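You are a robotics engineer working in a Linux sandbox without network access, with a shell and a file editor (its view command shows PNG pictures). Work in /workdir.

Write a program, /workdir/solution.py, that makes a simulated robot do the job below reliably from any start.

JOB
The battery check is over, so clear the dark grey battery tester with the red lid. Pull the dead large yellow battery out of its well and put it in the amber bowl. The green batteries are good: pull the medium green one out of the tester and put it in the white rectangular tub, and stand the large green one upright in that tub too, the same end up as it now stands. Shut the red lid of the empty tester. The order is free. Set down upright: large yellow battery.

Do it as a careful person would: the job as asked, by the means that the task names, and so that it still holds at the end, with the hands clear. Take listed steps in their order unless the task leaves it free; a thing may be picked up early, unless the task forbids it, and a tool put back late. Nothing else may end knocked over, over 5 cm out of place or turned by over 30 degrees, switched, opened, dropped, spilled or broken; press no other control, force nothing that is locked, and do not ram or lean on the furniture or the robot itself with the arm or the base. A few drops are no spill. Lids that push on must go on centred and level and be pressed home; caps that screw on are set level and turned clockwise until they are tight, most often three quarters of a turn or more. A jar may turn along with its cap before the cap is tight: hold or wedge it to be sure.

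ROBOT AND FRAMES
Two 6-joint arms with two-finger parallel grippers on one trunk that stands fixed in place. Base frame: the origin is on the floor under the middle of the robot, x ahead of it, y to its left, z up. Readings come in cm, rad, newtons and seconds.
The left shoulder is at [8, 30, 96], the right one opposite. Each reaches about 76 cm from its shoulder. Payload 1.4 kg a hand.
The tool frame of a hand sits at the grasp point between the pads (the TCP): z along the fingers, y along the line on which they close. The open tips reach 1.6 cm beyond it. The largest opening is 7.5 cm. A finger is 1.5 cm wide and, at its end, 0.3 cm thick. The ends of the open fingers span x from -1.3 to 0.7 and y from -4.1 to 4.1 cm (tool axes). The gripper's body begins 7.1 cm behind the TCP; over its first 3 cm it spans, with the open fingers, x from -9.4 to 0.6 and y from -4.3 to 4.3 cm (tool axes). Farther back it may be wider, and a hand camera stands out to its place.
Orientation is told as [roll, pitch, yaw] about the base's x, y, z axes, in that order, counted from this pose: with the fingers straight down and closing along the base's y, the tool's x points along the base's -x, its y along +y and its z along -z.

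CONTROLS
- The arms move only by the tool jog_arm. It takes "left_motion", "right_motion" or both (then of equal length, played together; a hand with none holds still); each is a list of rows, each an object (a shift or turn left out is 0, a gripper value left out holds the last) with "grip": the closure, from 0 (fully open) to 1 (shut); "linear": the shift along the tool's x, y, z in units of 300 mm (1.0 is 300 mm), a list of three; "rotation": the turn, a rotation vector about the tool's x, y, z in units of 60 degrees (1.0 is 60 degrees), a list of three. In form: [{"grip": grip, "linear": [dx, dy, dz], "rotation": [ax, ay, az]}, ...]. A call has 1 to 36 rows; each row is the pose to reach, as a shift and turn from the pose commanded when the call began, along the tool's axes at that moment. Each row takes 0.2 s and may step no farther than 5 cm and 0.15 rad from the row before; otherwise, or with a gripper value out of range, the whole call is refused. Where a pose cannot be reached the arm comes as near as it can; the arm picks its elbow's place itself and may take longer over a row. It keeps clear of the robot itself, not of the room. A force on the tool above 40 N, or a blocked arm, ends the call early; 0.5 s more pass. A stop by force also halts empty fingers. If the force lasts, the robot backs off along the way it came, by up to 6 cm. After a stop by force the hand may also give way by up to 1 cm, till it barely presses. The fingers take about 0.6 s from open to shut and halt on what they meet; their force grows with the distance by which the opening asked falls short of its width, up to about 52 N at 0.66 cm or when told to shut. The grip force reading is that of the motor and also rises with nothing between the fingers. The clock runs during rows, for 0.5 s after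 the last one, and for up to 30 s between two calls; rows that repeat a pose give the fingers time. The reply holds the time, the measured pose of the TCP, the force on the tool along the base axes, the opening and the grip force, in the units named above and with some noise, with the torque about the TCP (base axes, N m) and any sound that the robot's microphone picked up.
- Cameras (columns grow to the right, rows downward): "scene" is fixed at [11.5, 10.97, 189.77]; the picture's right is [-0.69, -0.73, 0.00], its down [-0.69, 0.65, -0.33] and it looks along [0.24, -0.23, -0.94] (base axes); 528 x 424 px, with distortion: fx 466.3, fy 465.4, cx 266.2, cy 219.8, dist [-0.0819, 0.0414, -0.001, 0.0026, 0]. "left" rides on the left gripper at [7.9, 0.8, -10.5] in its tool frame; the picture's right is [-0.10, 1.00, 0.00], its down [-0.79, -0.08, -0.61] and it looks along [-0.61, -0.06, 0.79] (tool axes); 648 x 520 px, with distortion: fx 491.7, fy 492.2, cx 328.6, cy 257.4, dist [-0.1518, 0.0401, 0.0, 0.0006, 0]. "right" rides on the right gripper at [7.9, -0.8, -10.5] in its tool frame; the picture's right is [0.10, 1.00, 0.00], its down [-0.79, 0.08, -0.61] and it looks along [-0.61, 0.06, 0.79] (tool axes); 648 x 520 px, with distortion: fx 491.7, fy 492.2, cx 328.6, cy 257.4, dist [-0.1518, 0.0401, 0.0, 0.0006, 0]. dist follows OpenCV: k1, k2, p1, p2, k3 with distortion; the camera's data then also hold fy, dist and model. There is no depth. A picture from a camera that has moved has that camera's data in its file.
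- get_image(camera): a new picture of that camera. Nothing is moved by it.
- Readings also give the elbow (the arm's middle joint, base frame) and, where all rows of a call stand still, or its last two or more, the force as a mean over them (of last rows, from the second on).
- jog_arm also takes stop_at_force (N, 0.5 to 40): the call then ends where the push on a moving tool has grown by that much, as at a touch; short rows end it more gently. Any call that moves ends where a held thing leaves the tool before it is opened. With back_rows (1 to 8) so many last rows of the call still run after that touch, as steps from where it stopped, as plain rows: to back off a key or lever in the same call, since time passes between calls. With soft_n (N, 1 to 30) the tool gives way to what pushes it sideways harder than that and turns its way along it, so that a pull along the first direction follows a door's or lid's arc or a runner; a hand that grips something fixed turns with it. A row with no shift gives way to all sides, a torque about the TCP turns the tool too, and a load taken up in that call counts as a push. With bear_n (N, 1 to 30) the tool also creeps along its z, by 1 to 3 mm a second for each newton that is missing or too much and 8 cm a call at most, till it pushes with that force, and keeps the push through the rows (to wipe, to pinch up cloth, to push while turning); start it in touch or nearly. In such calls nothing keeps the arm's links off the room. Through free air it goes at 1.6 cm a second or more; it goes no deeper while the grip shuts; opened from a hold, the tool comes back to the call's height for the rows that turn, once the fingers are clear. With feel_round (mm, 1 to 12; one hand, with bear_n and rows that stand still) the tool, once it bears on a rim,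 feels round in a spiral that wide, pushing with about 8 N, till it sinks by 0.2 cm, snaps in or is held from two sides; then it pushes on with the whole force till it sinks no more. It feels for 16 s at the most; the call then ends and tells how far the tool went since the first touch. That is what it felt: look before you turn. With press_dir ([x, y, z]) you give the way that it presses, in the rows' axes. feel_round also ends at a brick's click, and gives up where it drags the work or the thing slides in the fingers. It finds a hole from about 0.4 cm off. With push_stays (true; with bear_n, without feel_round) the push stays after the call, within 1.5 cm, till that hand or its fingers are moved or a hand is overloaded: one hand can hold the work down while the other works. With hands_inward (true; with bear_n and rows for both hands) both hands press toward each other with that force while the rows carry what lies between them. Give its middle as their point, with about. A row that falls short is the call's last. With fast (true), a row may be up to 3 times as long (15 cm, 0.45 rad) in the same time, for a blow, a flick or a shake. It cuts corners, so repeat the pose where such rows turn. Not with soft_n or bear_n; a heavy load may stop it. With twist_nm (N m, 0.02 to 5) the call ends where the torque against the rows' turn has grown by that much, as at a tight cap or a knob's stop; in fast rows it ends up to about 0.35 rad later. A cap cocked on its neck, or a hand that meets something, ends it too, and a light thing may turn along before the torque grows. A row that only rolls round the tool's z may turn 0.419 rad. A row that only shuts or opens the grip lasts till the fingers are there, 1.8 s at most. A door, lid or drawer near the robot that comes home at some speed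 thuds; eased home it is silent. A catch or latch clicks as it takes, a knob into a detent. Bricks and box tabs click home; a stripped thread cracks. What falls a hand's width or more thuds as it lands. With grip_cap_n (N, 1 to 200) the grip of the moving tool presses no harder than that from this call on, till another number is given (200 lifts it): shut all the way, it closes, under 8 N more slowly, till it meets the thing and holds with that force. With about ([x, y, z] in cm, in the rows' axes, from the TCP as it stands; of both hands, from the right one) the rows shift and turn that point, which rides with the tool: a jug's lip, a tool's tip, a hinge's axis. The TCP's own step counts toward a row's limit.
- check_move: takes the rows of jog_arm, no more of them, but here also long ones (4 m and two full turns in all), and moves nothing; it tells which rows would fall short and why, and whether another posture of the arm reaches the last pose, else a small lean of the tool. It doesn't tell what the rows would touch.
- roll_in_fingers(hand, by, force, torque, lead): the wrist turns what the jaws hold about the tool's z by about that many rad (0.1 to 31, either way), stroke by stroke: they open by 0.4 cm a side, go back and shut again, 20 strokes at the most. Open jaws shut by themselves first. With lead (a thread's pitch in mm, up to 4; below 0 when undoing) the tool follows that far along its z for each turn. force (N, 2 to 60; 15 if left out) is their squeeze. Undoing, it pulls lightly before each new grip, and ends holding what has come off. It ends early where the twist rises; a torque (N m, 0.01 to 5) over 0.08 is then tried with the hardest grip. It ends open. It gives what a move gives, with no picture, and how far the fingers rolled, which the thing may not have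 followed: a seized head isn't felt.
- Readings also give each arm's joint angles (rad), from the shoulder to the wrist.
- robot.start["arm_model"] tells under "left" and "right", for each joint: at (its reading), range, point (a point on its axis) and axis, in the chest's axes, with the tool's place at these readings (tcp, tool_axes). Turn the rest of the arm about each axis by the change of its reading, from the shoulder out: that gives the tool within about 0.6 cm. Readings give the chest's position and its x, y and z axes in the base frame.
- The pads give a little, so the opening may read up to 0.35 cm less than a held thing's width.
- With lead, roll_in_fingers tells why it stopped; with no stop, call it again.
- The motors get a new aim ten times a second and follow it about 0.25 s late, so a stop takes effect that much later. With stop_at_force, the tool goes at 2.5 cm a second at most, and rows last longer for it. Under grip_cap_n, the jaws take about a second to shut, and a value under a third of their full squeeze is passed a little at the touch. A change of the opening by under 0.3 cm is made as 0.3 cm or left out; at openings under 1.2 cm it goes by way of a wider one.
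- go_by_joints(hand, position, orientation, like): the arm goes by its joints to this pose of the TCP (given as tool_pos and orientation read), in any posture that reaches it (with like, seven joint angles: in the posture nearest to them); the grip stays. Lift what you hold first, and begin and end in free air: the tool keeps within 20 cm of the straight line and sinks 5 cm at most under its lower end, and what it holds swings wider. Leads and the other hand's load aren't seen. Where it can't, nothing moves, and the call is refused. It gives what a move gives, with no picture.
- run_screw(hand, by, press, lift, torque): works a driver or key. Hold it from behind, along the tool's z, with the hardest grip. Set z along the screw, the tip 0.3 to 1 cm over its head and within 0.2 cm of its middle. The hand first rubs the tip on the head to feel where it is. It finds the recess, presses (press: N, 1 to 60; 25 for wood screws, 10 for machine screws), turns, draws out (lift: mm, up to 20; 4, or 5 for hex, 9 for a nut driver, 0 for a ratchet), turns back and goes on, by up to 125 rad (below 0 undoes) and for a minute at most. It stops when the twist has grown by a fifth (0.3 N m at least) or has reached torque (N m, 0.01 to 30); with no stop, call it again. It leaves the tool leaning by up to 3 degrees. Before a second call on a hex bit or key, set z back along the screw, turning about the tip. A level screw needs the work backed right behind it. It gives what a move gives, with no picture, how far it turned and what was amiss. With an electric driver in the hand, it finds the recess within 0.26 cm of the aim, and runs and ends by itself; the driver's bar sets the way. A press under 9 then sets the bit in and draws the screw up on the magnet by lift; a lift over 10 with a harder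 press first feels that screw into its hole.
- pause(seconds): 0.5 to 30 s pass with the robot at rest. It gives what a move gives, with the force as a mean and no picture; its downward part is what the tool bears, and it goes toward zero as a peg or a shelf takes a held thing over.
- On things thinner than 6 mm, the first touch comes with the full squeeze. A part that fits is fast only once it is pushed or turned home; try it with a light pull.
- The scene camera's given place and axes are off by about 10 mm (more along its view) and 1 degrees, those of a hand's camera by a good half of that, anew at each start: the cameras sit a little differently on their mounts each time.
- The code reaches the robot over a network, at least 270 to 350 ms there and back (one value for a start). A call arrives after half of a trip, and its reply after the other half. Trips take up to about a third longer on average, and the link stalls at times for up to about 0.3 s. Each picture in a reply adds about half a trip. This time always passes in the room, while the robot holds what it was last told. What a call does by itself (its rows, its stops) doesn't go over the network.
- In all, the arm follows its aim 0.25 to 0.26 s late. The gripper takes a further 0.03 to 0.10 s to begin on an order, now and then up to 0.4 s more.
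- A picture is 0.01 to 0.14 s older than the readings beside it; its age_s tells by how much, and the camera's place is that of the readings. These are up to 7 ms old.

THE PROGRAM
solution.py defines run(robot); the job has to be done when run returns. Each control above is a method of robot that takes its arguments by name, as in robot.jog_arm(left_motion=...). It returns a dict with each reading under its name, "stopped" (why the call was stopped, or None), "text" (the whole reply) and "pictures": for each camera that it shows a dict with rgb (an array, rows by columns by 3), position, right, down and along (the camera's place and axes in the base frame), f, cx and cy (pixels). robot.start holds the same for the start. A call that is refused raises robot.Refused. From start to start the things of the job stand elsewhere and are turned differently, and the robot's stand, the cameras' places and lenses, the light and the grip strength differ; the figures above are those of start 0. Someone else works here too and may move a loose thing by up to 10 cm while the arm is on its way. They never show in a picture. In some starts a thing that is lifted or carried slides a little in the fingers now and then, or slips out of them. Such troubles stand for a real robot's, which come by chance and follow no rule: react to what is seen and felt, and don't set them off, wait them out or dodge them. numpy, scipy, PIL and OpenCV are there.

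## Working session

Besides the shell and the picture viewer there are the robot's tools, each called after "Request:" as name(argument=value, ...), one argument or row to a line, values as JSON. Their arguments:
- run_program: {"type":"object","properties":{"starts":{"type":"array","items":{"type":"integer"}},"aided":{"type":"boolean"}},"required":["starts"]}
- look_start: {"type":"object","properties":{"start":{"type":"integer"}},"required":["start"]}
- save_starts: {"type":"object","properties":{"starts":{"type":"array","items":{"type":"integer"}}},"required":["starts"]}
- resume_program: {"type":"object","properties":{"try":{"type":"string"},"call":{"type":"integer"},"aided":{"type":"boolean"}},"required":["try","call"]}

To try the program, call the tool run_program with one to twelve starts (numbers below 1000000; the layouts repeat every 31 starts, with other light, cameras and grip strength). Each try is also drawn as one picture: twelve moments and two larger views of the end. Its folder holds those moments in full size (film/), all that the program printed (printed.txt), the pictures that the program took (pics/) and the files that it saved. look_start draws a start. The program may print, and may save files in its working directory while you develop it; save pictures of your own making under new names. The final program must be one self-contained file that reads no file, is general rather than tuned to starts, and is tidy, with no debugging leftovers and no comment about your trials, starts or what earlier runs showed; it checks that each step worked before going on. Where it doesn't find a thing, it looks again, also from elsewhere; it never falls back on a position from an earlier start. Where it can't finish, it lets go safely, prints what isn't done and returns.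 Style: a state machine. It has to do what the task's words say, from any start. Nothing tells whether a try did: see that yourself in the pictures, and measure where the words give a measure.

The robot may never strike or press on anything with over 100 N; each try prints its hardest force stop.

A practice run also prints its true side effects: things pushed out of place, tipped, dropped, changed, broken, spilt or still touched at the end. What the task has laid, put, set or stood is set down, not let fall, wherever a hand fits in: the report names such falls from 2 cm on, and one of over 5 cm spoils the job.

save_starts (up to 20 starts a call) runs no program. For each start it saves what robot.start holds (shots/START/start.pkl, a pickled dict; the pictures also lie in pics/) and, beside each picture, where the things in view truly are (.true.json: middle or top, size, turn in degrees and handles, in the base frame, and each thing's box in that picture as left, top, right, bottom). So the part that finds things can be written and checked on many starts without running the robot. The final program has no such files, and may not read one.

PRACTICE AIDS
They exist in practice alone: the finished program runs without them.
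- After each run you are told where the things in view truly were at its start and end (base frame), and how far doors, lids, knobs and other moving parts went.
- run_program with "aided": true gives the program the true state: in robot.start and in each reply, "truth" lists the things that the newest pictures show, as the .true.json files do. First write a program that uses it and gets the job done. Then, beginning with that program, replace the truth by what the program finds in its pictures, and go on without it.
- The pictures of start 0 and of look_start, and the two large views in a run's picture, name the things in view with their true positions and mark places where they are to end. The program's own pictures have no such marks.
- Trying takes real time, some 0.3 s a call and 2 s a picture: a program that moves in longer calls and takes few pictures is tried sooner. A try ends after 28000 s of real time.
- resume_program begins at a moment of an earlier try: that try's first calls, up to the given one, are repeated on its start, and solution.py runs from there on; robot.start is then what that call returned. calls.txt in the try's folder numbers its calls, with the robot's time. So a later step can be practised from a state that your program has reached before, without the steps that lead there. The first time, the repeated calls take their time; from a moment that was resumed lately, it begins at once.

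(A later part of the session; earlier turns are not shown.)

Request:
run_program(
  starts=[1,2,3,4,5,6],
  aided=true,
)

```text
start 1: the program ran to its end; ended at 195 s after 120 calls; force stops 0; side effects: d cell1 tipped; picture: runs/014_start1/film.png
truly, at the start (base frame, cm): large battery middle [67.0, 18.4, 95.6], turned -90.0 degrees; amber bowl middle [66.9, 36.1, 93.6], turned -91.0 degrees; medium battery middle [67.0, 14.2, 96.2], turned -90.0 degrees; battery tub middle [58.6, -10.3, 93.4], turned 84.0 degrees; large battery middle [49.9, 5.0, 94.4], turned -103.0 degrees; battery tester lid middle [70.4, 15.0, 101.3], turned to 100.0 degrees (shut 0.0, open 100.0); battery tester middle [66.2, 15.0, 95.0], turned -90.0 degrees; led candle middle [75.6, -12.7, 99.3], turned 60.0 degrees; led candle middle [74.1, 52.4, 99.4], turned 10.0 degrees; bunch of bananas middle [77.8, -37.6, 107.7], turned -90.0 degrees; banana stand middle [80.2, -35.8, 106.5], turned -90.0 degrees
truly, at the end (base frame, cm): large battery middle [67.7, 35.4, 95.0], turned -73.0 degrees; amber bowl middle [66.9, 36.1, 93.6], turned -91.0 degrees; medium battery middle [55.9, -11.8, 94.3], turned -114.0 degrees; battery tub middle [58.6, -10.3, 93.4], turned 84.0 degrees; large battery middle [59.6, -8.8, 93.4], turned 179.0 degrees; battery tester lid middle [70.0, 15.1, 101.3], turned to 100.0 degrees (shut 0.0, open 100.0); battery tester middle [65.8, 15.0, 95.0], turned -88.0 degrees; led candle middle [75.6, -12.7, 99.3], turned 60.0 degrees; headlamp switch middle [61.7, -54.0, 98.2], slid to -0.0 (shut 0.0, open 0.2); headlamp head middle [61.0, -53.9, 95.0], turned to 0.0 degrees (shut 0.0, open 60.0); tail cap middle [60.5, -70.7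, 107.2], turned -160.0 degrees; short flashlight switch middle [59.9, -68.9, 95.8], slid to -0.0 (shut 0.0, open 0.2); headlamp middle [65.4, -54.4, 95.8], turned -96.0 degrees
truly, parts that move: battery tester lid turns from 0 (shut) to 100 (open) degrees: 100 at the start, 100 to 100 on the way, 100 at the end; headlamp switch slides from 0 (shut) to 2 (open) mm: -0 at the start, -0 to -0 on the way, -0 at the end; headlamp head turns from 0 (shut) to 60 (open) degrees: 0 at the start, 0 to 0 on the way, 0 at the end; two-way radio weather key slides from 0 (shut) to 2 (open) mm: -0 at the start, -0 to -0 on the way, -0 at the end; two-way radio one key slides from 0 (shut) to 1 (open) mm: -0 at the start, -0 to -0 on the way, -0 at the end; two-way radio four key slides from 0 (shut) to 1 (open) mm: -0 at the start, -0 to -0 on the way, -0 at the end; two-way radio seven key slides from 0 (shut) to 1 (open) mm: -0 at the start, -0 to -0 on the way, -0 at the end; two-way radio two key slides from 0 (shut) to 1 (open) mm: -0 at the start, -0 to -0 on the way, -0 at the end
home moved?
release: the medium green battery is not where it was
recover: a pose is beyond the left arm
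recover: a pose is beyond the left arm

start 2: the program ran to its end; ended at 281 s after 171 calls; force stops 0; side effects: c cell1 was dropped, not set down; medium battery was let fall 7 cm into its place; picture: runs/014_start2/film.png
truly, at the start (base frame, cm): large battery middle [67.0, 18.4, 95.6], turned -90.0 degrees; amber bowl middle [57.0, 40.9, 93.6], turned -159.0 degrees; medium battery middle [67.0, 14.2, 96.2], turned -90.0 degrees; battery tub middle [58.0, -15.6, 93.4], turned -20.0 degrees; large battery middle [54.0, 14.0, 94.4], turned 87.0 degrees; battery tester lid middle [70.4, 15.0, 101.3], turned to 100.0 degrees (shut 0.0, open 100.0); battery tester middle [66.2, 15.0, 95.0], turned -90.0 degrees; headlamp middle [65.4, -54.4, 95.8], turned -96.0 degrees; led candle middle [75.6, -12.7, 99.3], turned 60.0 degrees; headlamp band middle [69.0, -60.7, 93.1], its own corners [[63.3, -58.0, 91.5], [64.1, -50.4, 91.5], [64.1, -50.4, 94.7], [63.3, -58.0, 94.7]], 18% lying open; led candle middle [74.1, 52.4, 99.4], turned 10.0 degrees; bunch of bananas middle [77.8, -37.6, 107.7], turned -90.0 degrees; led candle middle [74.4, -53.5, 100.6], turned 110.0 degrees; banana stand middle [80.2, -35.8, 106.5], turned -90.0 degrees
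truly, at the end (base frame, cm): large battery middle [57.8, 39.9, 95.0], turned -65.0 degrees; amber bowl middle [57.0, 40.9, 93.6], turned -159.0 degrees; medium battery middle [57.7, 11.0, 92.7], turned -123.0 degrees; battery tub middle [58.0, -15.6, 93.4], turned -20.0 degrees; large battery middle [62.2, -15.2, 94.8], turned 79.0 degrees; battery tester lid middle [69.9, 15.2, 101.3], turned to 100.0 degrees (shut 0.0, open 100.0); headlamp switch middle [61.7, -54.0, 98.2], slid to -0.0 (shut 0.0, open 0.2); headlamp head middle [61.0, -53.9, 95.0], turned to 0.0 degrees (shut 0.0, open 60.0); battery tester middle [65.7, 15.0, 95.0], turned -88.0 degrees; led candle middle [74.1, 52.4, 99.4], turned 10.0 degrees; tail cap middle [60.5, -70.7, 107.2], turned -160.0 degrees; headlamp middle [65.4, -54.4, 95.8], turned -96.0 degrees; short flashlight switch middle [59.9, -68.9, 95.8], slid to -0.0 (shut 0.0, open 0.2)
truly, parts that move: battery tester lid turns from 0 (shut) to 100 (open) degrees: 100 at the start, 100 to 100 on the way, 100 at the end; two-way radio talk key slides from 0 (shut) to 2 (open) mm: -0 at the start, -0 to -0 on the way, -0 at the end; two-way radio power knob turns from 0 (shut) to 240 (open) degrees: 0 at the start, 0 to 0 on the way, 0 at the end; tap lever turns from 0 (shut) to 35 (open) degrees: 0 at the start, 0 to 0 on the way, 0 at the end; headlamp switch slides from 0 (shut) to 2 (open) mm: -0 at the start, -0 to -0 on the way, -0 at the end; headlamp head turns from 0 (shut) to 60 (open) degrees: 0 at the start, 0 to 0 on the way, 0 at the end; short flashlight switch slides from 0 (shut) to 2 (open) mm: -0 at the start, -0 to -0 on the way, -0 at the end
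carry: the left arm stopped: stopped in row 9 (left hand): the held thing left the tool; the commanded pose is now the measured one
search: the medium green battery was not found
search: the medium green battery was not found

start 3: the program ran to its end; ended at 397 s after 254 calls; force stops 0; side effects: none; picture: runs/014_start3/film.png
truly, at the start (base frame, cm): large battery middle [67.0, 18.4, 95.6], turned -90.0 degrees; amber bowl middle [60.0, 37.0, 93.6], turned 85.0 degrees; medium battery middle [67.0, 14.2, 96.2], turned -90.0 degrees; battery tub middle [60.8, -12.8, 93.4], turned -81.0 degrees; large battery middle [54.0, 11.7, 94.4], turned -51.0 degrees; battery tester lid middle [70.4, 15.0, 101.3], turned to 100.0 degrees (shut 0.0, open 100.0); battery tester middle [66.2, 15.0, 95.0], turned -90.0 degrees; led candle middle [75.6, -12.7, 99.3], turned 60.0 degrees; led candle middle [74.1, 52.4, 99.4], turned 10.0 degrees; bunch of bananas middle [77.8, -37.6, 107.7], turned -90.0 degrees; banana stand middle [80.2, -35.8, 106.5], turned -90.0 degrees
truly, at the end (base frame, cm): large battery middle [61.1, 36.1, 95.0], turned -71.0 degrees; amber bowl middle [60.0, 37.0, 93.6], turned 85.0 degrees; medium battery middle [61.4, -16.1, 94.3], turned -116.0 degrees; battery tub middle [60.8, -12.8, 93.4], turned -81.0 degrees; large battery middle [60.2, -8.0, 94.8], turned -71.0 degrees; battery tester lid middle [67.5, 14.9, 99.2], turned to -0.0 degrees (shut 0.0, open 100.0); headlamp switch middle [61.7, -54.0, 98.2], slid to -0.0 (shut 0.0, open 0.2); headlamp head middle [61.0, -53.9, 95.0], turned to 0.0 degrees (shut 0.0, open 60.0); tail cap middle [60.5, -70.7, 107.2], turned -160.0 degrees; headlamp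 middle [65.4, -54.4, 95.8], turned -96.0 degrees; short flashlight switch middle [59.9, -68.9, 95.8], slid to -0.0 (shut 0.0, open 0.2)
truly, parts that move: battery tester lid turns from 0 (shut) to 100 (open) degrees: 100 at the start, -0 to 100 on the way, -0 at the end; headlamp switch slides from 0 (shut) to 2 (open) mm: -0 at the start, -0 to -0 on the way, -0 at the end; headlamp head turns from 0 (shut) to 60 (open) degrees: 0 at the start, 0 to 0 on the way, 0 at the end; two-way radio talk key slides from 0 (shut) to 2 (open) mm: -0 at the start, -0 to -0 on the way, -0 at the end; two-way radio power knob turns from 0 (shut) to 240 (open) degrees: 0 at the start, 0 to 0 on the way, 0 at the end; tap lever turns from 0 (shut) to 35 (open) degrees: 0 at the start, 0 to 0 on the way, 0 at the end; two-way radio weather key slides from 0 (shut) to 2 (open) mm: -0 at the start, -0 to -0 on the way, -0 at the end; two-way radio one key slides from 0 (shut) to 1 (open) mm: -0 at the start, -0 to -0 on the way, -0 at the end
reach: the large green battery is not where it was
home moved?
click 28

start 4: the program ran to its end; ended at 1336 s after 545 calls; force stops 0; side effects: none; picture: runs/014_start4/film.png
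truly, at the start (base frame, cm): large battery middle [67.0, 18.4, 95.6], turned -90.0 degrees; amber bowl middle [65.9, 33.1, 93.6], turned -92.0 degrees; medium battery middle [67.0, 14.2, 96.2], turned -90.0 degrees; battery tub middle [60.2, -13.8, 93.4], turned 73.0 degrees; large battery middle [55.6, 10.9, 94.4], turned 31.0 degrees; battery tester lid middle [70.4, 15.0, 101.3], turned to 100.0 degrees (shut 0.0, open 100.0); battery tester middle [66.2, 15.0, 95.0], turned -90.0 degrees; led candle middle [75.6, -12.7, 99.3], turned 60.0 degrees; led candle middle [74.1, 52.4, 99.4], turned 10.0 degrees; bunch of bananas middle [77.8, -37.6, 107.7], turned -90.0 degrees; banana stand middle [80.2, -35.8, 106.5], turned -90.0 degrees
truly, at the end (base frame, cm): large battery middle [67.0, 18.4, 95.6], turned -90.0 degrees; amber bowl middle [65.9, 33.1, 93.6], turned -92.0 degrees; medium battery middle [67.0, 14.2, 96.2], turned -90.0 degrees; battery tub middle [60.2, -13.8, 93.4], turned 73.0 degrees; large battery middle [55.6, 10.9, 94.4], turned 31.0 degrees; battery tester lid middle [70.4, 15.0, 101.3], turned to 100.0 degrees (shut 0.0, open 100.0); battery tester middle [66.2, 15.0, 95.0], turned -90.0 degrees; led candle middle [75.6, -12.7, 99.3], turned 60.0 degrees
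truly, parts that move: battery tester lid turns from 0 (shut) to 100 (open) degrees: 100 at the start, 100 to 100 on the way, 100 at the end; headlamp switch slides from 0 (shut) to 2 (open) mm: -0 at the start, -0 to -0 on the way, -0 at the end; headlamp head turns from 0 (shut) to 60 (open) degrees: 0 at the start, 0 to 0 on the way, 0 at the end
reach: the large green battery has moved
reach: the large green battery has moved
reach: the large green battery has moved

start 5: the program ran to its end; ended at 226 s after 134 calls; force stops 0; side effects: none; picture: runs/014_start5/film.png
truly, at the start (base frame, cm): large battery middle [67.0, 8.4, 95.6], turned -90.0 degrees; amber bowl middle [54.7, 30.0, 93.6], turned 12.0 degrees; medium battery middle [67.0, 4.2, 96.2], turned -90.0 degrees; battery tub middle [57.2, -17.0, 93.4], turned 136.0 degrees; large battery middle [50.0, 3.9, 94.4], turned -118.0 degrees; battery tester lid middle [70.4, 5.0, 101.3], turned to 100.0 degrees (shut 0.0, open 100.0); led candle middle [75.6, -22.7, 99.3], turned 60.0 degrees; battery tester middle [66.2, 5.0, 95.0], turned -90.0 degrees; headlamp middle [65.4, -64.4, 95.8], turned -96.0 degrees
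truly, at the end (base frame, cm): large battery middle [55.9, 29.3, 95.0], turned -80.0 degrees; amber bowl middle [54.7, 30.0, 93.6], turned 12.0 degrees; medium battery middle [54.1, -14.5, 94.3], turned -108.0 degrees; battery tub middle [57.2, -17.0, 93.4], turned 136.0 degrees; large battery middle [60.1, -18.9, 94.8], turned -144.0 degrees; battery tester lid middle [67.2, 5.4, 99.3], turned to 4.0 degrees (shut 0.0, open 100.0); headlamp switch middle [61.7, -64.0, 98.2], slid to -0.0 (shut 0.0, open 0.2); headlamp head middle [61.0, -63.9, 95.0], turned to 0.0 degrees (shut 0.0, open 60.0)
truly, parts that move: battery tester lid turns from 0 (shut) to 100 (open) degrees: 100 at the start, 3.8 to 100 on the way, 4 at the end; two-way radio weather key slides from 0 (shut) to 2 (open) mm: -0 at the start, -0 to -0 on the way, -0 at the end; two-way radio four key slides from 0 (shut) to 1 (open) mm: -0 at the start, -0 to -0 on the way, -0 at the end; two-way radio two key slides from 0 (shut) to 1 (open) mm: -0 at the start, -0 to -0 on the way, -0 at the end; two-way radio five key slides from 0 (shut) to 1 (open) mm: -0 at the start, -0 to -0 on the way, -0 at the end; two-way radio talk key slides from 0 (shut) to 2 (open) mm: -0 at the start, -0 to -0 on the way, -0 at the end; two-way radio one key slides from 0 (shut) to 1 (open) mm: -0 at the start, -0 to -0 on the way, -0 at the end; two-way radio seven key slides from 0 (shut) to 1 (open) mm: -0 at the start, -0 to -0 on the way, -0 at the end
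home moved?
shut_lid: a move was refused: row 1 steps farther than a row can; nothing moved
shut_lid: a move was refused: row 1 steps farther than a row can; nothing moved
survey: something is missing

start 6: the program ran to its end; ended at 169 s after 86 calls; force stops 0; side effects: d cell1 tipped; large battery was let fall 4 cm into its place; picture: runs/014_start6/film.png
truly, at the start (base frame, cm): large battery middle [67.0, 18.4, 95.6], turned -90.0 degrees; amber bowl middle [55.7, 35.9, 93.6], turned 161.0 degrees; medium battery middle [67.0, 14.2, 96.2], turned -90.0 degrees; battery tub middle [55.5, -17.0, 93.4], turned -39.0 degrees; large battery middle [48.6, 14.5, 94.4], turned 44.0 degrees; battery tester lid middle [70.4, 15.0, 101.3], turned to 100.0 degrees (shut 0.0, open 100.0); headlamp head middle [61.0, -53.9, 95.0], turned to 0.0 degrees (shut 0.0, open 60.0); headlamp middle [65.4, -54.4, 95.8], turned -96.0 degrees; battery tester middle [66.2, 15.0, 95.0], turned -90.0 degrees; led candle middle [75.6, -12.7, 99.3], turned 60.0 degrees; headlamp band middle [69.0, -60.7, 93.1], its own corners [[63.3, -58.0, 91.5], [64.1, -50.4, 91.5], [64.1, -50.4, 94.7], [63.3, -58.0, 94.7]], 18% lying open; bunch of bananas middle [77.8, -37.6, 107.7], turned -90.0 degrees; banana stand middle [80.2, -35.8, 106.5], turned -90.0 degrees; led candle middle [74.4, -53.5, 100.6], turned 110.0 degrees
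truly, at the end (base frame, cm): large battery middle [67.0, 18.4, 95.6], turned -90.0 degrees; amber bowl middle [55.7, 35.9, 93.6], turned 161.0 degrees; medium battery middle [67.0, 14.2, 96.2], turned -90.0 degrees; battery tub middle [55.5, -17.0, 93.4], turned -39.0 degrees; large battery middle [47.9, 17.3, 93.1], turned -12.0 degrees; battery tester lid middle [70.4, 15.0, 101.3], turned to 100.0 degrees (shut 0.0, open 100.0); headlamp switch middle [61.7, -54.0, 98.2], slid to -0.0 (shut 0.0, open 0.2); battery tester middle [66.2, 15.0, 95.0], turned -90.0 degrees; headlamp head middle [61.0, -53.9, 95.0], turned to 0.0 degrees (shut 0.0, open 60.0); led candle middle [74.1, 52.4, 99.4], turned 10.0 degrees; headlamp middle [65.4, -54.4, 95.8], turned -96.0 degrees
truly, parts that move: battery tester lid turns from 0 (shut) to 100 (open) degrees: 100 at the start, 100 to 100 on the way, 100 at the end; headlamp head turns from 0 (shut) to 60 (open) degrees: 0 at the start, 0 to 0 on the way, 0 at the end; headlamp switch slides from 0 (shut) to 2 (open) mm: -0 at the start, -0 to -0 on the way, -0 at the end
carry: the right arm stopped: stopped in row 5 (right hand): the held thing left the tool; the commanded pose is now the measured one
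search: the large green battery was not found
search: the large green battery was not found
```

```bash
cd /workdir && cut -c1-230 runs/014_start6/log.txt | head -75
```

```text
== wake 
[1] l t=2 n=5 read=[30.39 30.17 98.54] F=[ 2.4  0.7 -0.1] w=7.52 gf=0.1  
[2] l t=5 n=12 read=[ 25.83  43.84 108.63] F=[0.8 1.6 0.4] w=7.52 gf=0.1  
[3] r t=7 n=5 read=[ 39.73 -30.15  98.12] F=[-3.8  0.5 -3.5] w=7.52 gf=0.0  
[4] r t=11 n=14 read=[ 25.55 -43.74 108.49] F=[ 2.2 -1.4  3.7] w=7.52 gf=0.0  
== survey 
[5] pic scene bowl[55.7, 35.9, 93.6] large[48.6, 14.5, 94.4] large[67.0, 18.4, 95.6] lid[70.4, 15.0, 101.3]a100.0 medium[67.0, 14.2, 96.2] tub[55.5, -17.0, 93.4]
     find_tester 0.69 [69.15 13.71] 1
     find_tub 0.69 [ 55.   -17.75] 140
     find_bowl 0.85 [54.75 34.5 ] 0
== calibrate 
[6] l t=17 n=16 read=[ 49.56  17.81 106.57] F=[-6.5  2.9 -4.6] w=7.52 gf=0.0  
[7] pic left tester[66.2, 15.0, 95.0]
[8] l t=19 n=3 read=[ 49.59  17.82 106.6 ] F=[-3.   1.4 -1.9] w=4.2 gf=0.1  
[9] pic left 
     fit [-0.1  -0.41 -0.23] up=[-0.01  0.01  1.  ] f=0.67 
     fit [70.19 14.64 91.04] up=[0.03 0.02 1.  ] f=0.81 
[10] l t=24 n=16 read=[ 27.36  44.58 108.64] F=[3.1 0.5 1.1] w=4.2 gf=0.0  
[11] r t=30 n=22 read=[ 48.97   1.56 107.12] F=[-9.7 -7.7 -6.9] w=7.52 gf=0.1  
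[12] pic right 
[13] r t=32 n=3 read=[ 49.05   1.61 107.28] F=[-5.3 -4.6 -3.4] w=4.2 gf=0.0  
[14] pic right 
     fit [-0.25  0.95  0.52] up=[-0.    0.01  1.  ] f=0.67 
     fit [70.32 17.77 93.69] up=[-0.08  0.02  1.  ] f=0.82 
     fit [47.36 12.33 94.46] up=[-0.02 -0.01  1.  ] f=0.90 
== choose 
== aim large green battery right tilt 50 yaw 46 c0.1 place [ 58.06 -20.32  91.8 ] 11 c0.5 True
[15] r t=36 n=10 read=[ 40.81   8.3  107.31] F=[5.1 5.7 4.1] w=7.52 gf=0.0  
[16] r t=37 n=3 read=[ 42.96  10.42 103.15] F=[-1.5 -2.8 -0.3] w=7.52 gf=0.0  
[17] pic right 
     fit [49.15 14.77 93.7 ] up=[ 0. -0.  1.] f=0.82 
[18] r t=39 n=3 read=[ 40.86   8.33 107.62] F=[-0.7  0.4 -2.8] w=7.52 gf=0.1  
== choose large green battery
== aim large green battery right tilt 55 yaw 46 c0.2 place [ 58.06 -20.32  91.8 ] 11 c0.5 True
[19] r t=41 n=4 read=[ 42.71  10.49 107.64] F=[-2.4 -3.  -1.8] w=7.52 gf=0.0  
[20] r t=43 n=3 read=[ 44.73  12.65 102.53] F=[-0.6 -1.   2. ] w=7.52 gf=0.2  
[21] pic right 
     fit [48.77 14.49 94.06] up=[-0.  0.  1.] f=0.89 
== reach large green battery
[22] r t=45 n=3 read=[46.05 14.14 97.92] F=[-0.1 -0.2  2.3] w=5.8 gf=0.2  
[23] r t=46 n=3 read=[46.88 15.02 96.94] F=[-3.8 -4.7 -0.7] w=5.8 gf=0.0  
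[24] pic right 
     fit [48.31 14.05 94.87] up=[-0.02 -0.    1.  ] f=0.77 tool [-1.15  0.01  3.16]
[25] r t=48 n=2 read=[46.37 14.56 96.97] F=[ 7.6  6.5 -1. ] w=5.8 gf=0.1  
[26] r t=49 n=1 read=[46.34 14.32 97.5 ] F=[ 2.2  1.3 -3.5] w=5.8 gf=0.1  
[27] r t=50 n=1 read=[46.15 14.47 97.54] F=[ 3.5  4.1 -0.7] w=5.8 gf=0.0  
[28] r t=51 n=1 read=[46.24 14.53 97.64] F=[ 3.1  3.1 -0.5] w=5.8 gf=0.1  
[29] pic right 
     fit [47.38 12.7  94.81] up=[-0.01  0.01  1.  ] f=0.78 tool [-0.04 -0.42  2.93]
[30] r t=53 n=3 read=[45.56 13.45 97.99] F=[4.3 5.2 0.3] w=5.8 gf=0.0  
[31] r t=54 n=1 read=[45.52 13.26 97.6 ] F=[3.  4.6 0.7] w=5.8 gf=0.1  
[32] pic right 
     fit [47.61 12.55 94.83] up=[-0.01  0.01  1.  ] f=0.83 
[33] r t=56 n=1 read=[45.76 13.04 97.6 ] F=[ 0.7  1.4 -1.2] w=5.8 gf=0.1  
[34] pic right 
     fit [47.59 12.57 94.81] up=[-0.02  0.    1.  ] f=0.81 
[35] r t=59 n=8 read=[48.33 15.55 98.26] F=[-6.6 -6.  -1.9] w=5.8 gf=0.2  
[36] r t=60 n=1 read=[48.23 15.59 97.76] F=[-5.1 -5.  -1.2] w=5.8 gf=0.0  
== close large green battery
[37] r t=62 n=3 read=[48.22 15.63 97.8 ] F=[-4.  -4.2  0.4] w=3.16 gf=55.3  
== lift large green battery
[38] r t=64 n=7 read=[47.87 15.25 99.56] F=[-7.8 -8.6 -4.9] w=3.16 gf=55.3  
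[39] r t=65 n=1 read=[47.99 15.46 99.95] F=[-3.5 -3.5 -2.8] w=3.16 gf=54.7  
[40] r t=66 n=1 read=[ 48.25  15.75 100.37] F=[5.8 7.2 1.8] w=3.16 gf=55.1  
[41] pic right large[48.7, 14.5, 96.9]
     fit [47.49 12.56 97.23] up=[-0.02 -0.    1.  ] f=0.90 tool [1.47 0.03 1.19]
== carry large green battery
[42] r t=69 n=20 read=[ 46.5   10.79 104.28] F=[ 0.7  0.  -0.5] w=0.0 gf=42.1 stopped in row 5 (right hand): the held thing left the tool; the commanded pose is now the measured one ['stopped in row 5 (right hand): the held thing 
!! SETBACK carry the right arm stopped: stopped in row 5 (right hand): the held thing left the tool; the commanded pose is now the measured one
== recover large green battery
[43] pic right large[47.9, 17.3, 93.1]t90
[44] r t=71 n=3 read=[ 46.35  10.6  108.52] F=[-2.5 -2.1 -1.4] w=7.52 gf=0.1  
[45] r t=72 n=2 read=[ 44.26   8.82 108.01] F=[7.  6.4 5. ] w=7.52 gf=0.2  
[46] pic right 
[47] r t=78 n=23 read=[ 26.39 -41.52 109.22] F=[ 2.9 -1.9  4.6] w=7.52 gf=0.1  
```

```bash
cd /workdir && grep -n "SETBACK" runs/014_start*/log.txt | cut -c1-200; grep -B28 -A10 -m1 "SETBACK" runs/014_start2/log.txt | cut -c1-230
```

```text
runs/014_start1/log.txt:177:!! SETBACK release the medium green battery is not where it was
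runs/014_start1/log.txt:180:!! SETBACK recover a pose is beyond the left arm
runs/014_start1/log.txt:183:!! SETBACK recover a pose is beyond the left arm
runs/014_start2/log.txt:180:!! SETBACK carry the left arm stopped: stopped in row 9 (left hand): the held thing left the tool; the commanded pose is now the measured one
runs/014_start2/log.txt:215:!! SETBACK search the medium green battery was not found
runs/014_start2/log.txt:250:!! SETBACK search the medium green battery was not found
runs/014_start3/log.txt:38:!! SETBACK reach the large green battery is not where it was
runs/014_start4/log.txt:176:!! SETBACK reach the large green battery has moved
runs/014_start4/log.txt:856:!! SETBACK reach the large green battery has moved
runs/014_start4/log.txt:900:!! SETBACK reach the large green battery has moved
runs/014_start5/log.txt:170:!! SETBACK shut_lid a move was refused: row 1 steps farther than a row can; nothing moved
runs/014_start5/log.txt:193:!! SETBACK shut_lid a move was refused: row 1 steps farther than a row can; nothing moved
runs/014_start5/log.txt:205:!! SETBACK survey something is missing
runs/014_start6/log.txt:69:!! SETBACK carry the right arm stopped: stopped in row 5 (right hand): the held thing left the tool; the commanded pose is now the measured one
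runs/014_start6/log.txt:103:!! SETBACK search the large green battery was not found
runs/014_start6/log.txt:137:!! SETBACK search the large green battery was not found
[107] l t=161 n=15 read=[ 58.06  16.81 106.87] F=[ 7.1 -0.6  3.7] w=7.48 gf=0.1  
[108] l t=162 n=3 read=[ 61.11  15.87 103.72] F=[-9.6  3.5 -3.2] w=7.48 gf=0.1  
[109] l t=163 n=1 read=[ 61.27  16.1  102.74] F=[ 2.  -0.5  2.5] w=7.48 gf=0.1  
[110] l t=164 n=1 read=[ 60.94  16.27 101.93] F=[0.4 0.1 1.8] w=7.48 gf=0.2  
[111] l t=165 n=1 read=[ 60.82  16.3  101.55] F=[ 2.  -0.9  1.3] w=7.48 gf=0.0  
[112] pic left 
     fit [69.39 15.3  91.44] up=[ 0. -0.  1.] f=0.87 
== reach medium green battery
[113] l t=167 n=3 read=[62.45 15.8  95.78] F=[ 3.  -0.4  2.4] w=3.32 gf=0.0  
[114] l t=169 n=3 read=[63.42 15.6  94.72] F=[-5.3  2.  -0.4] w=3.32 gf=0.0  
[115] l t=170 n=1 read=[63.96 15.51 95.32] F=[-4.9  1.4 -0.5] w=3.32 gf=0.0  
[116] l t=171 n=1 read=[64.35 15.45 95.72] F=[-5.5  1.2 -1.9] w=3.32 gf=0.1  
[117] l t=172 n=1 read=[64.33 15.45 95.72] F=[-4.3  1.1 -0.2] w=3.32 gf=0.2  
[118] l t=173 n=1 read=[64.11 15.48 95.32] F=[-7.   1.1 -1.7] w=3.32 gf=0.1  
[119] pic left 
     fit [69.23 15.38 91.47] up=[-0.  0.  1.] f=0.67 
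[120] l t=176 n=7 read=[67.18 14.8  95.46] F=[-8.2  1.7 -1.3] w=3.32 gf=0.0  
[121] l t=177 n=1 read=[67.28 14.68 95.59] F=[-9.5  3.9 -2.5] w=3.32 gf=0.0  
== close medium green battery
[122] l t=178 n=3 read=[67.31 14.75 95.58] F=[-6.   0.7  0.6] w=2.42 gf=57.7  
== lift medium green battery
[123] l t=181 n=7 read=[67.1  14.85 97.35] F=[-4.7  1.2 -3.1] w=2.42 gf=58.5  
[124] l t=182 n=1 read=[67.28 14.83 98.24] F=[ 8.  -2.8  0.6] w=2.42 gf=57.9  
[125] l t=183 n=1 read=[67.35 14.63 98.39] F=[11.2 -2.8  2.5] w=2.42 gf=58.2  
[126] pic left lid[69.9, 15.2, 101.3]a100.0 medium[66.7, 14.2, 98.9] tester[65.7, 15.0, 95.0]
     fit [66.51 14.41 99.05] up=[-0.02 -0.    1.  ] f=0.91 tool [ 0.43 -0.    1.11]
== carry medium green battery
[127] l t=186 n=19 read=[ 60.76   6.12 100.41] F=[-0.4  0.6 -0.3] w=0.0 gf=41.8 stopped in row 9 (left hand): the held thing left the tool; the commanded pose is now the measured one ['stopped in row 9 (left hand): the held thing 
!! SETBACK carry the left arm stopped: stopped in row 9 (left hand): the held thing left the tool; the commanded pose is now the measured one
== recover medium green battery
[128] pic left medium[57.7, 11.0, 92.7]t90
[129] l t=188 n=3 read=[ 60.73   6.1  104.49] F=[-11.2   5.6  -5.5] w=7.5 gf=0.1  
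[130] l t=190 n=2 read=[ 58.11   7.38 104.62] F=[ 9.5 -4.   4. ] w=7.5 gf=0.0  
[131] pic left 
[132] l t=195 n=21 read=[ 26.3   42.36 107.9 ] F=[-2.1  0.7 -1.6] w=7.5 gf=0.0  
== survey medium green battery
[133] pic scene 
     find_tester 0.98 [69.29 14.83] 3
     find_tub 0.63 [ 57.5 -15. ] 160
```

```bash
cd /workdir && ls -la --time-style=full-iso runs/014_start*/log.txt runs/014_start*/film.png | cut -c24-; sed -n 95,185p runs/014_start1/log.txt | cut -c1-200
```

```text
t 1407983 1970-01-01 00:00:00.000000000 +0000 runs/014_start1/film.png
t   11171 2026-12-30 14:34:43.262678029 +0000 runs/014_start1/log.txt
t 1381994 1970-01-01 00:00:00.000000000 +0000 runs/014_start2/film.png
t   15265 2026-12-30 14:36:09.950681686 +0000 runs/014_start2/log.txt
t 1376708 1970-01-01 00:00:00.000000000 +0000 runs/014_start3/film.png
t   22665 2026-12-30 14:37:59.442686304 +0000 runs/014_start3/log.txt
t 1331731 1970-01-01 00:00:00.000000000 +0000 runs/014_start4/film.png
t   57540 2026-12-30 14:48:41.159303699 +0000 runs/014_start4/log.txt
t 1366749 1970-01-01 00:00:00.000000000 +0000 runs/014_start5/film.png
t   12429 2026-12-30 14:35:11.601660389 +0000 runs/014_start5/log.txt
t 1435255 1970-01-01 00:00:00.000000000 +0000 runs/014_start6/film.png
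t    7664 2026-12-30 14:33:53.370675925 +0000 runs/014_start6/log.txt
[62] l t=115 n=1 read=[66.99 18.52 97.42] F=[-10.7   2.1  -2.6] w=3.99 gf=0.0  
[63] l t=116 n=1 read=[67.   18.59 97.17] F=[-3.4  0.   0.3] w=3.99 gf=0.1  
== close large yellow battery
[64] l t=118 n=3 read=[67.01 18.6  97.12] F=[-4.4 -0.2 -0.2] w=3.19 gf=55.3  
== lift large yellow battery
[65] l t=120 n=7 read=[66.56 18.71 98.46] F=[-7.   1.5 -3.3] w=3.19 gf=55.0  
[66] l t=121 n=1 read=[66.79 18.57 99.33] F=[-11.5   2.5  -5. ] w=3.19 gf=55.2  
[67] l t=122 n=1 read=[66.9  18.73 99.54] F=[-8.8  1.5 -4.5] w=3.19 gf=54.8  
[68] l t=123 n=1 read=[66.96 18.56 99.66] F=[-7.   1.5 -5.2] w=3.19 gf=55.0  
[69] l t=124 n=1 read=[67.03 18.64 99.77] F=[ 0.3 -0.3 -2.8] w=3.19 gf=55.5  
[70] pic left large[67.0, 18.2, 98.2] lid[70.1, 15.1, 101.3]a100.0 medium[66.7, 14.2, 96.2] tester[65.8, 15.0, 95.0]
     fit [66.03 19.48 98.38] up=[-0.06  0.03  1.  ] f=0.68 tool [1.19 0.01 1.13]
== carry large yellow battery
[71] l t=128 n=12 read=[ 67.79  35.8  103.63] F=[-3.7 -1.2 -2.5] w=3.19 gf=55.1  
[72] l t=129 n=1 read=[ 67.78  35.78 103.07] F=[-3.8 -0.7 -0.9] w=3.19 gf=54.9  
[73] l t=130 n=1 read=[ 67.67  35.62 101.81] F=[-13.9  -1.5  -6.7] w=3.19 gf=55.0  
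[74] l t=131 n=1 read=[ 67.87  35.67 101.84] F=[-3.3 -0.4 -2.9] w=3.19 gf=54.9  
[75] l t=132 n=1 read=[ 67.75  35.68 101.78] F=[-10.2  -2.3  -6.5] w=3.19 gf=54.8  
[76] pic scene large[67.6, 35.4, 100.2]t5
     find_bowl 0.71 [67. 37.] 0
[77] pic left 
     fit [ 66.56  36.87 100.3 ] up=[0.06 0.01 1.  ] f=0.74 tool [1.16 0.05 1.26]
== lower large yellow battery
[78] l t=135 n=4 read=[67.45 35.57 98.17] F=[10.   0.4  0.9] w=3.19 gf=54.6  
[79] l t=136 n=3 read=[67.46 35.56 97.52] F=[ 7.4  0.7 -0.1] w=3.19 gf=54.4  
[80] l t=138 n=3 read=[67.45 35.52 96.82] F=[ 0.  -0.1 -0.1] w=3.19 gf=55.2  
[81] l t=139 n=3 read=[67.77 35.58 96.68] F=[7.7 0.7 0.2] w=3.19 gf=55.1  
[82] l t=140 n=3 read=[68.03 35.58 96.6 ] F=[6.  0.  1.4] w=3.19 gf=55.1  
== release large yellow battery
[83] l t=142 n=1 read=[67.8  35.54 96.67] F=[ 1.  -0.7 -2.2] w=3.19 gf=55.1  
[84] l t=143 n=3 read=[67.85 35.53 96.81] F=[-0.3  0.2 -2. ] w=5.09 gf=0.1  
[85] l t=145 n=6 read=[ 66.53  35.41 102.13] F=[-0.9  0.7 -1.6] w=5.09 gf=0.2  
[86] l t=146 n=3 read=[ 63.28  35.04 107.36] F=[7.1 1.  2.1] w=7.49 gf=0.0  
[87] l t=150 n=11 read=[ 53.71  33.97 108.34] F=[8.6 0.7 5.2] w=7.49 gf=0.0  
[88] pic left large[67.7, 35.4, 95.0]
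     fit [67.45 36.77 94.94] up=[-0.02 -0.01  1.  ] f=0.88 
== choose large yellow battery
== aim medium green battery left tilt 58 yaw -14 c0.4 place [ 55.3  -11.23  91.8 ] -40 c3.7 True
[89] l t=154 n=13 read=[ 57.52  16.53 107.35] F=[ 8.3 -0.6  3.2] w=7.49 gf=0.1  
[90] l t=155 n=3 read=[ 60.36  15.81 104.4 ] F=[-4.4  2.4 -1.6] w=7.49 gf=0.1  
[91] l t=156 n=1 read=[ 60.52  15.86 104.07] F=[-0.7  1.   1.8] w=7.49 gf=0.0  
[92] l t=157 n=1 read=[ 60.31  16.13 103.29] F=[ 2.2 -0.4  2. ] w=7.49 gf=0.0  
[93] pic left 
     fit [69.19 16.14 91.44] up=[0.01 0.01 1.  ] f=0.78 
== reach medium green battery
[94] l t=159 n=3 read=[62.45 15.71 97.59] F=[-5.6  1.6  0.1] w=3.34 gf=0.1  
[95] l t=161 n=3 read=[63.3  15.39 96.68] F=[-5.7  2.  -0.4] w=3.34 gf=0.1  
[96] l t=162 n=1 read=[63.68 15.38 96.96] F=[-4.6  1.6  0.2] w=3.34 gf=0.2  
[97] pic left 
     fit [68.98 16.33 91.5 ] up=[-0.01  0.    1.  ] f=0.77 
[98] l t=164 n=7 read=[66.86 14.63 97.1 ] F=[-8.8  1.9 -2.2] w=3.34 gf=0.1  
== close medium green battery
[99] l t=166 n=3 read=[66.85 14.65 97.12] F=[-6.9  1.4  0.9] w=2.43 gf=55.4  
== lift medium green battery
[100] l t=168 n=7 read=[66.63 14.69 99.36] F=[-6.7  1.2 -1.6] w=2.43 gf=55.4  
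[101] l t=169 n=1 read=[66.76 14.68 99.88] F=[-10.    0.5  -3.3] w=2.43 gf=55.4  
[102] pic left lid[70.0, 15.1, 101.3]a100.0 medium[66.6, 14.2, 99.0]t1
     fit [65.9  15.45 99.02] up=[-0.02 -0.01  1.  ] f=0.85 tool [ 0.68 -0.    0.94]
== carry medium green battery
[103] l t=174 n=18 read=[ 56.08 -11.06 100.67] F=[-8.3  7.5 -3.1] w=2.43 gf=55.1  
[104] pic scene large[58.2, -8.8, 93.5]t90 medium[56.0, -11.4, 99.5]t2
     find_tub 0.43 [58.25 -9.75] 84
[105] pic left 
     fit [ 55.36 -10.93  99.79] up=[0.01 0.   1.  ] f=0.85 tool [ 0.64 -0.03  0.99]
== lower medium green battery
[106] l t=177 n=4 read=[ 55.89 -10.93  96.12] F=[-0.4  0.4 -0.8] w=2.43 gf=54.6  
[107] l t=178 n=1 read=[ 55.99 -11.1   96.44] F=[10.5 -7.5  0.7] w=2.43 gf=54.9  
[108] l t=180 n=1 read=[ 55.8  -11.34  96.43] F=[-1.   0.8 -2.2] w=2.43 gf=54.6  
[109] l t=180 n=1 read=[ 55.83 -11.33  96.61] F=[-0.8  0.5 -3.5] w=2.43 gf=54.7  
[110] l t=182 n=3 read=[ 55.89 -11.38  96.42] F=[ 6.  -5.3  1.4] w=2.43 gf=55.1  
[111] l t=183 n=3 read=[ 55.87 -11.39  95.61] F=[ 8.1 -5.8  0.5] w=2.43 gf=55.4  
[112] l t=185 n=3 read=[ 56.08 -11.53  95.56] F=[ 7.2 -5.4  2. ] w=2.43 gf=54.9  
== release medium green battery
[113] l t=186 n=1 read=[ 55.91 -11.35  95.75] F=[ 1.1 -1.3 -2.7] w=2.43 gf=55.4  
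[114] l t=187 n=3 read=[ 55.99 -11.39  95.87] F=[ 0.8  0.5 -1.2] w=4.33 gf=0.1  
[115] l t=189 n=6 read=[ 55.02 -10.54 100.87] F=[ 3.9 -2.9 -1.3] w=4.33 gf=0.0  
[116] l t=191 n=4 read=[ 52.71  -8.43 107.04] F=[ 4.4 -2.5 -0.3] w=7.49 gf=0.1  
[117] l t=194 n=8 read=[ 43.56  -0.84 107.62] F=[ 9.5 -6.2  4.9] w=7.49 gf=0.0  
[118] pic left large[59.6, -8.8, 93.4]t90 medium[55.9, -11.8, 94.3]
     fit [ 56.43 -12.62  93.73] up=[-0.  0.  1.] f=0.00 
     fit [60.69 -8.45 93.92] up=[0.   0.01 1.  ] f=0.51 
     fit [ 56.57 -12.74  93.63] up=[-0.  0.  1.] f=0.00 
!! SETBACK release the medium green battery is not where it was
== recover medium green battery
[119] pic left 
!! SETBACK recover a pose is beyond the left arm
== recover medium green battery
[120] pic left 
!! SETBACK recover a pose is beyond the left arm
```

```bash
cd /workdir && sed -n 18,75p runs/014_start4/log.txt | cut -c1-200; echo ------; sed -n 18,45p runs/014_start3/log.txt | cut -c1-200; grep -h -A1 "pic scene" runs/014_start*/log.txt | grep -v -e "pic scene" -e tester -e "^--"
```

```text
     fit [55.85  8.51 94.21] up=[-0.01  0.01  1.  ] f=0.85 
[10] l t=24 n=17 read=[ 25.35  45.1  108.6 ] F=[1.7 1.3 2.2] w=4.19 gf=0.0  
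[11] r t=30 n=22 read=[ 50.08   1.   106.98] F=[-8.8 -6.5 -7.1] w=7.5 gf=0.0  
[12] pic right 
[13] r t=32 n=3 read=[ 50.2    1.06 107.03] F=[-3.9 -3.8 -3.4] w=4.19 gf=0.1  
[14] pic right 
     fit [ 0.09 -0.46  0.61] up=[-0.  0.  1.] f=0.63 
     fit [69.74 14.27 88.13] up=[0.09 0.01 1.  ] f=0.86 
== choose 
== aim large green battery right tilt 58 yaw 38 c0.6 place [ 61.49 -12.7   91.8 ] 17 c0.5 True
[15] r t=36 n=10 read=[ 48.83   4.28 104.61] F=[5.6 4.7 2. ] w=7.5 gf=0.1  
[16] r t=37 n=3 read=[50.85  6.04 99.61] F=[-6.7 -4.3 -2.6] w=7.5 gf=0.0  
[17] r t=38 n=1 read=[ 51.21   6.26 100.08] F=[0.  0.7 0. ] w=7.5 gf=0.1  
[18] pic right 
     fit [57.82 10.3  93.99] up=[ 0.02 -0.    1.  ] f=0.91 
[19] r t=40 n=3 read=[ 48.96   4.51 104.95] F=[-0.9 -1.3 -3.4] w=7.5 gf=0.1  
== choose large green battery
[20] r t=46 n=22 read=[ 26.81 -40.34 107.87] F=[2.  0.6 1. ] w=7.5 gf=0.1  
== aim large green battery left tilt 45 yaw -21 c0.0 place [52.28 -2.31 91.4 ] -35 c3.8 False
[21] l t=50 n=17 read=[ 48.79  16.08 106.45] F=[-5.6  2.7 -3.9] w=7.5 gf=0.1  
[22] l t=52 n=3 read=[ 51.58  14.94 101.63] F=[-0.1  0.6  2.6] w=7.5 gf=0.1  
[23] pic left 
     fit [56.87  9.25 94.35] up=[-0.    0.01  1.  ] f=0.14 
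     fit [55.36  8.5  94.49] up=[-0.03  0.02  1.  ] f=0.97 
[24] l t=54 n=3 read=[ 48.93  15.93 106.44] F=[ 2.2 -0.8 -0.9] w=7.5 gf=0.2  
== choose large green battery
[25] l t=58 n=17 read=[ 25.31  45.18 108.61] F=[2.  0.9 3.5] w=7.5 gf=0.1  
== aim large green battery right tilt 58 yaw 38 c0.5 place [ 61.49 -12.7   91.8 ] 17 c0.5 True
[26] r t=64 n=22 read=[ 48.56   4.45 105.24] F=[3.7 4.  2.5] w=7.5 gf=0.3  
[27] r t=65 n=3 read=[ 50.66   6.31 101.12] F=[-4.7 -3.4 -1. ] w=7.5 gf=0.1  
[28] r t=66 n=1 read=[ 50.68   6.2  100.79] F=[-0.1  0.4  0.8] w=7.5 gf=0.0  
[29] r t=67 n=1 read=[ 50.67   6.17 100.51] F=[-0.7 -0.3 -0.5] w=7.5 gf=0.1  
[30] pic right 
     fit [57.96 10.09 93.92] up=[0.02 0.   1.  ] f=0.89 
[31] r t=70 n=3 read=[ 48.01   4.13 103.99] F=[5.1 3.2 0.8] w=7.5 gf=0.0  
== choose large green battery
[32] r t=75 n=22 read=[ 26.58 -40.33 107.35] F=[2.8 0.7 2.8] w=7.5 gf=0.0  
== aim large green battery left tilt 45 yaw -21 c0.0 place [52.28 -2.31 91.4 ] -35 c3.8 False
[33] l t=79 n=17 read=[ 49.1   15.68 106.33] F=[ 3.2 -2.2  1.6] w=7.5 gf=0.2  
[34] l t=81 n=3 read=[ 51.77  14.59 101.5 ] F=[1.1 0.7 2.3] w=7.5 gf=0.0  
[35] pic left 
     fit [56.28  9.68 94.63] up=[ 0.01 -0.01  1.  ] f=0.11 
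     fit [55.32  8.54 94.51] up=[-0.03  0.02  1.  ] f=0.97 
[36] l t=83 n=3 read=[ 49.12  15.57 106.44] F=[ 0.4  1.3 -2.2] w=7.5 gf=0.1  
== choose large green battery
[37] l t=88 n=17 read=[ 25.56  45.06 108.59] F=[3.3 0.5 2.9] w=7.5 gf=0.1  
== aim large green battery right tilt 58 yaw 38 c0.5 place [ 61.49 -12.7   91.8 ] 17 c0.5 True
[38] r t=93 n=22 read=[ 48.05   4.01 104.02] F=[-5.5 -4.8 -3.5] w=7.5 gf=0.1  
[39] r t=94 n=3 read=[50.34  5.83 99.9 ] F=[-2.7 -0.6 -0.1] w=7.5 gf=0.0  
[40] r t=95 n=1 read=[ 50.55   6.   100.17] F=[-6.2 -4.4 -0.4] w=7.5 gf=0.0  
[41] pic right 
     fit [57.72 10.19 93.99] up=[ 0.02 -0.    1.  ] f=0.86 
[42] r t=98 n=3 read=[ 48.4    4.15 104.21] F=[-1.1 -0.3 -2.5] w=7.5 gf=0.1  
== choose large green battery
[43] r t=103 n=22 read=[ 26.71 -40.43 107.59] F=[2.9 1.1 0.3] w=7.5 gf=0.1  
== aim large green battery left tilt 45 yaw -21 c0.0 place [52.28 -2.31 91.4 ] -35 c3.8 False
[44] l t=107 n=17 read=[ 48.58  15.86 106.28] F=[-7.1  3.2 -4.9] w=7.5 gf=0.2  
[45] l t=109 n=3 read=[ 51.39  14.85 101.6 ] F=[0.2 0.7 2.7] w=7.5 gf=0.0  
------
     fit [52.33 11.74 94.37] up=[-0.  0.  1.] f=0.87 
[10] l t=25 n=15 read=[ 27.89  42.77 108.21] F=[ 3.7 -0.1  2.9] w=4.22 gf=0.1  
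[11] r t=30 n=22 read=[ 48.46   2.41 106.85] F=[-4.4 -3.6 -3.9] w=7.51 gf=0.1  
[12] pic right 
[13] r t=32 n=3 read=[ 48.58   2.51 106.99] F=[-2.3 -2.4 -1.6] w=4.22 gf=0.0  
[14] pic right 
     fit [-0.24 -0.28  0.01] up=[-0. -0.  1.] f=0.68 
     fit [70.16 15.94 90.91] up=[-0.    0.03  1.  ] f=0.88 
== choose 
== aim large green battery right tilt 58 yaw 42 c0.2 place [58.56 -9.06 91.8 ] 22 c0.6 True
[15] r t=36 n=12 read=[ 46.67   5.63 105.97] F=[7.5 5.3 3.1] w=7.51 gf=0.1  
[16] r t=38 n=3 read=[ 48.72   7.53 101.61] F=[1.7 3.4 3.2] w=7.51 gf=0.1  
[17] pic right 
     fit [52.16 10.98 94.79] up=[-0.02 -0.    1.  ] f=0.95 
== reach large green battery
[18] r t=40 n=3 read=[50.43  8.36 97.28] F=[-2.7 -2.2  1.4] w=5.81 gf=0.0  
[19] r t=41 n=3 read=[51.12  8.99 96.12] F=[-5.1 -3.4  0. ] w=5.81 gf=0.1  
[20] r t=42 n=1 read=[51.29  9.19 96.13] F=[-7.4 -5.7 -1.5] w=5.81 gf=0.0  
[21] pic right large[58.9, 19.1, 94.4]
     fit [51.96 11.71 94.32] up=[-0.01 -0.    1.  ] f=0.00 
!! SETBACK reach the large green battery is not where it was
== recover large green battery
[22] pic right 
[23] r t=45 n=3 read=[51.42  9.16 99.63] F=[ 0.2  0.  -3.4] w=7.51 gf=0.1  
[24] r t=47 n=4 read=[ 49.19   7.24 106.08] F=[-1.1 -1.  -3. ] w=7.51 gf=0.1  
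[25] pic right 
[26] r t=53 n=23 read=[ 27.68 -42.62 108.57] F=[ 2.8 -0.9  4. ] w=7.51 gf=0.1  
== survey large green battery
     find_tub 0.30 [58.25 -7.25] 84
     find_bowl 0.71 [67. 37.] 0
     find_tub 0.43 [58.25 -9.75] 84
     find_tub 0.60 [ 57.5  -15.25] 156
     find_bowl 0.82 [57.5 40.5] 0
     find_tub 0.30 [ 84.5  -36.25] 100
     find_bowl 0.82 [58.75 36.75] 0
     find_tub 0.60 [ 59.25 -13.  ] 100
     find_tub 0.55 [ 57.25 -16.5 ] 136
     find_bowl 0.77 [55.75 30.25] 0
     find_tub 0.40 [54.   5.5] 92
```

```bash
cd /workdir && cat > dev/crop.py <<'E'
import sys,glob,cv2,numpy as np
ims=[]
for a in sys.argv[1:]:
    d,n=a.split(':')
    for f in sorted(glob.glob(f'/workdir/runs/{d}/o{int(n):03d}_*.jpg'))[-1:]:
        im=cv2.imread(f); m=(im[...,0]>200)&(im[...,1]>200)&(im[...,2]<90); y,x=np.nonzero(m)
        if len(x)<5: continue
        r=int(max(np.ptp(x),np.ptp(y))*0.75)+10
        c=cv2.resize(cv2.getRectSubPix(im,(2*r,2*r),(float(x.min()+x.max())/2,float(y.min()+y.max())/2)),(370,370),interpolation=cv2.INTER_CUBIC)
        cv2.putText(c,a[4:],(5,20),0,0.6,(255,0,255),2); ims.append(c)
while len(ims)%4: ims.append(ims[0]*0)
cv2.imwrite('/workdir/v/a.png',np.vstack([np.hstack(ims[i:i+4]) for i in range(0,len(ims),4)]))
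E
python3 dev/crop.py 014_start6:14 014_start6:17 014_start6:21 014_start6:24 014_start6:29 014_start4:18 014_start4:23 014_start4:30; sed -n 160,172p runs/014_start5/log.txt | cut -c1-200
```

```text
[105] l t=175 n=1 read=[ 62.     6.41 110.85] F=[-0.7  0.3 -0.4] w=7.46 gf=0.1  
[106] l t=176 n=1 read=[ 62.03   6.31 110.62] F=[ 1.6 -0.8  1.7] w=7.46 gf=0.0  
[107] pic left 
     fit [69.76  6.22 91.58] up=[ 0.01 -0.01  1.  ] f=0.98 
[108] l t=178 n=5 read=[ 69.7    4.52 110.1 ] F=[-14.7   5.3  -6. ] w=0.0 gf=40.1  
[109] l t=179 n=1 read=[ 69.82   4.72 110.06] F=[ 8.7 -4.3  3.4] w=0.0 gf=40.1  
[110] l t=180 n=1 read=[ 69.97   4.77 110.25] F=[ 3.9 -2.3  1.4] w=0.0 gf=39.4  
[111] l t=181 n=1 read=[ 69.98   4.77 109.91] F=[ 7.7 -3.   2.2] w=0.0 gf=39.8  
[112] l t=182 n=1 read=[ 69.88   4.81 110.29] F=[ 3.6 -1.9  0.1] w=0.0 gf=39.9  
[113] l t=188 n=25 read=[ 63.17   4.44 102.82] F=[-12.4   6.9  -2.9] w=0.0 gf=39.7  
!! SETBACK shut_lid a move was refused: row 1 steps farther than a row can; nothing moved
== recover medium green battery
[114] pic left lid[69.8, 5.3, 101.3]a97.5
```

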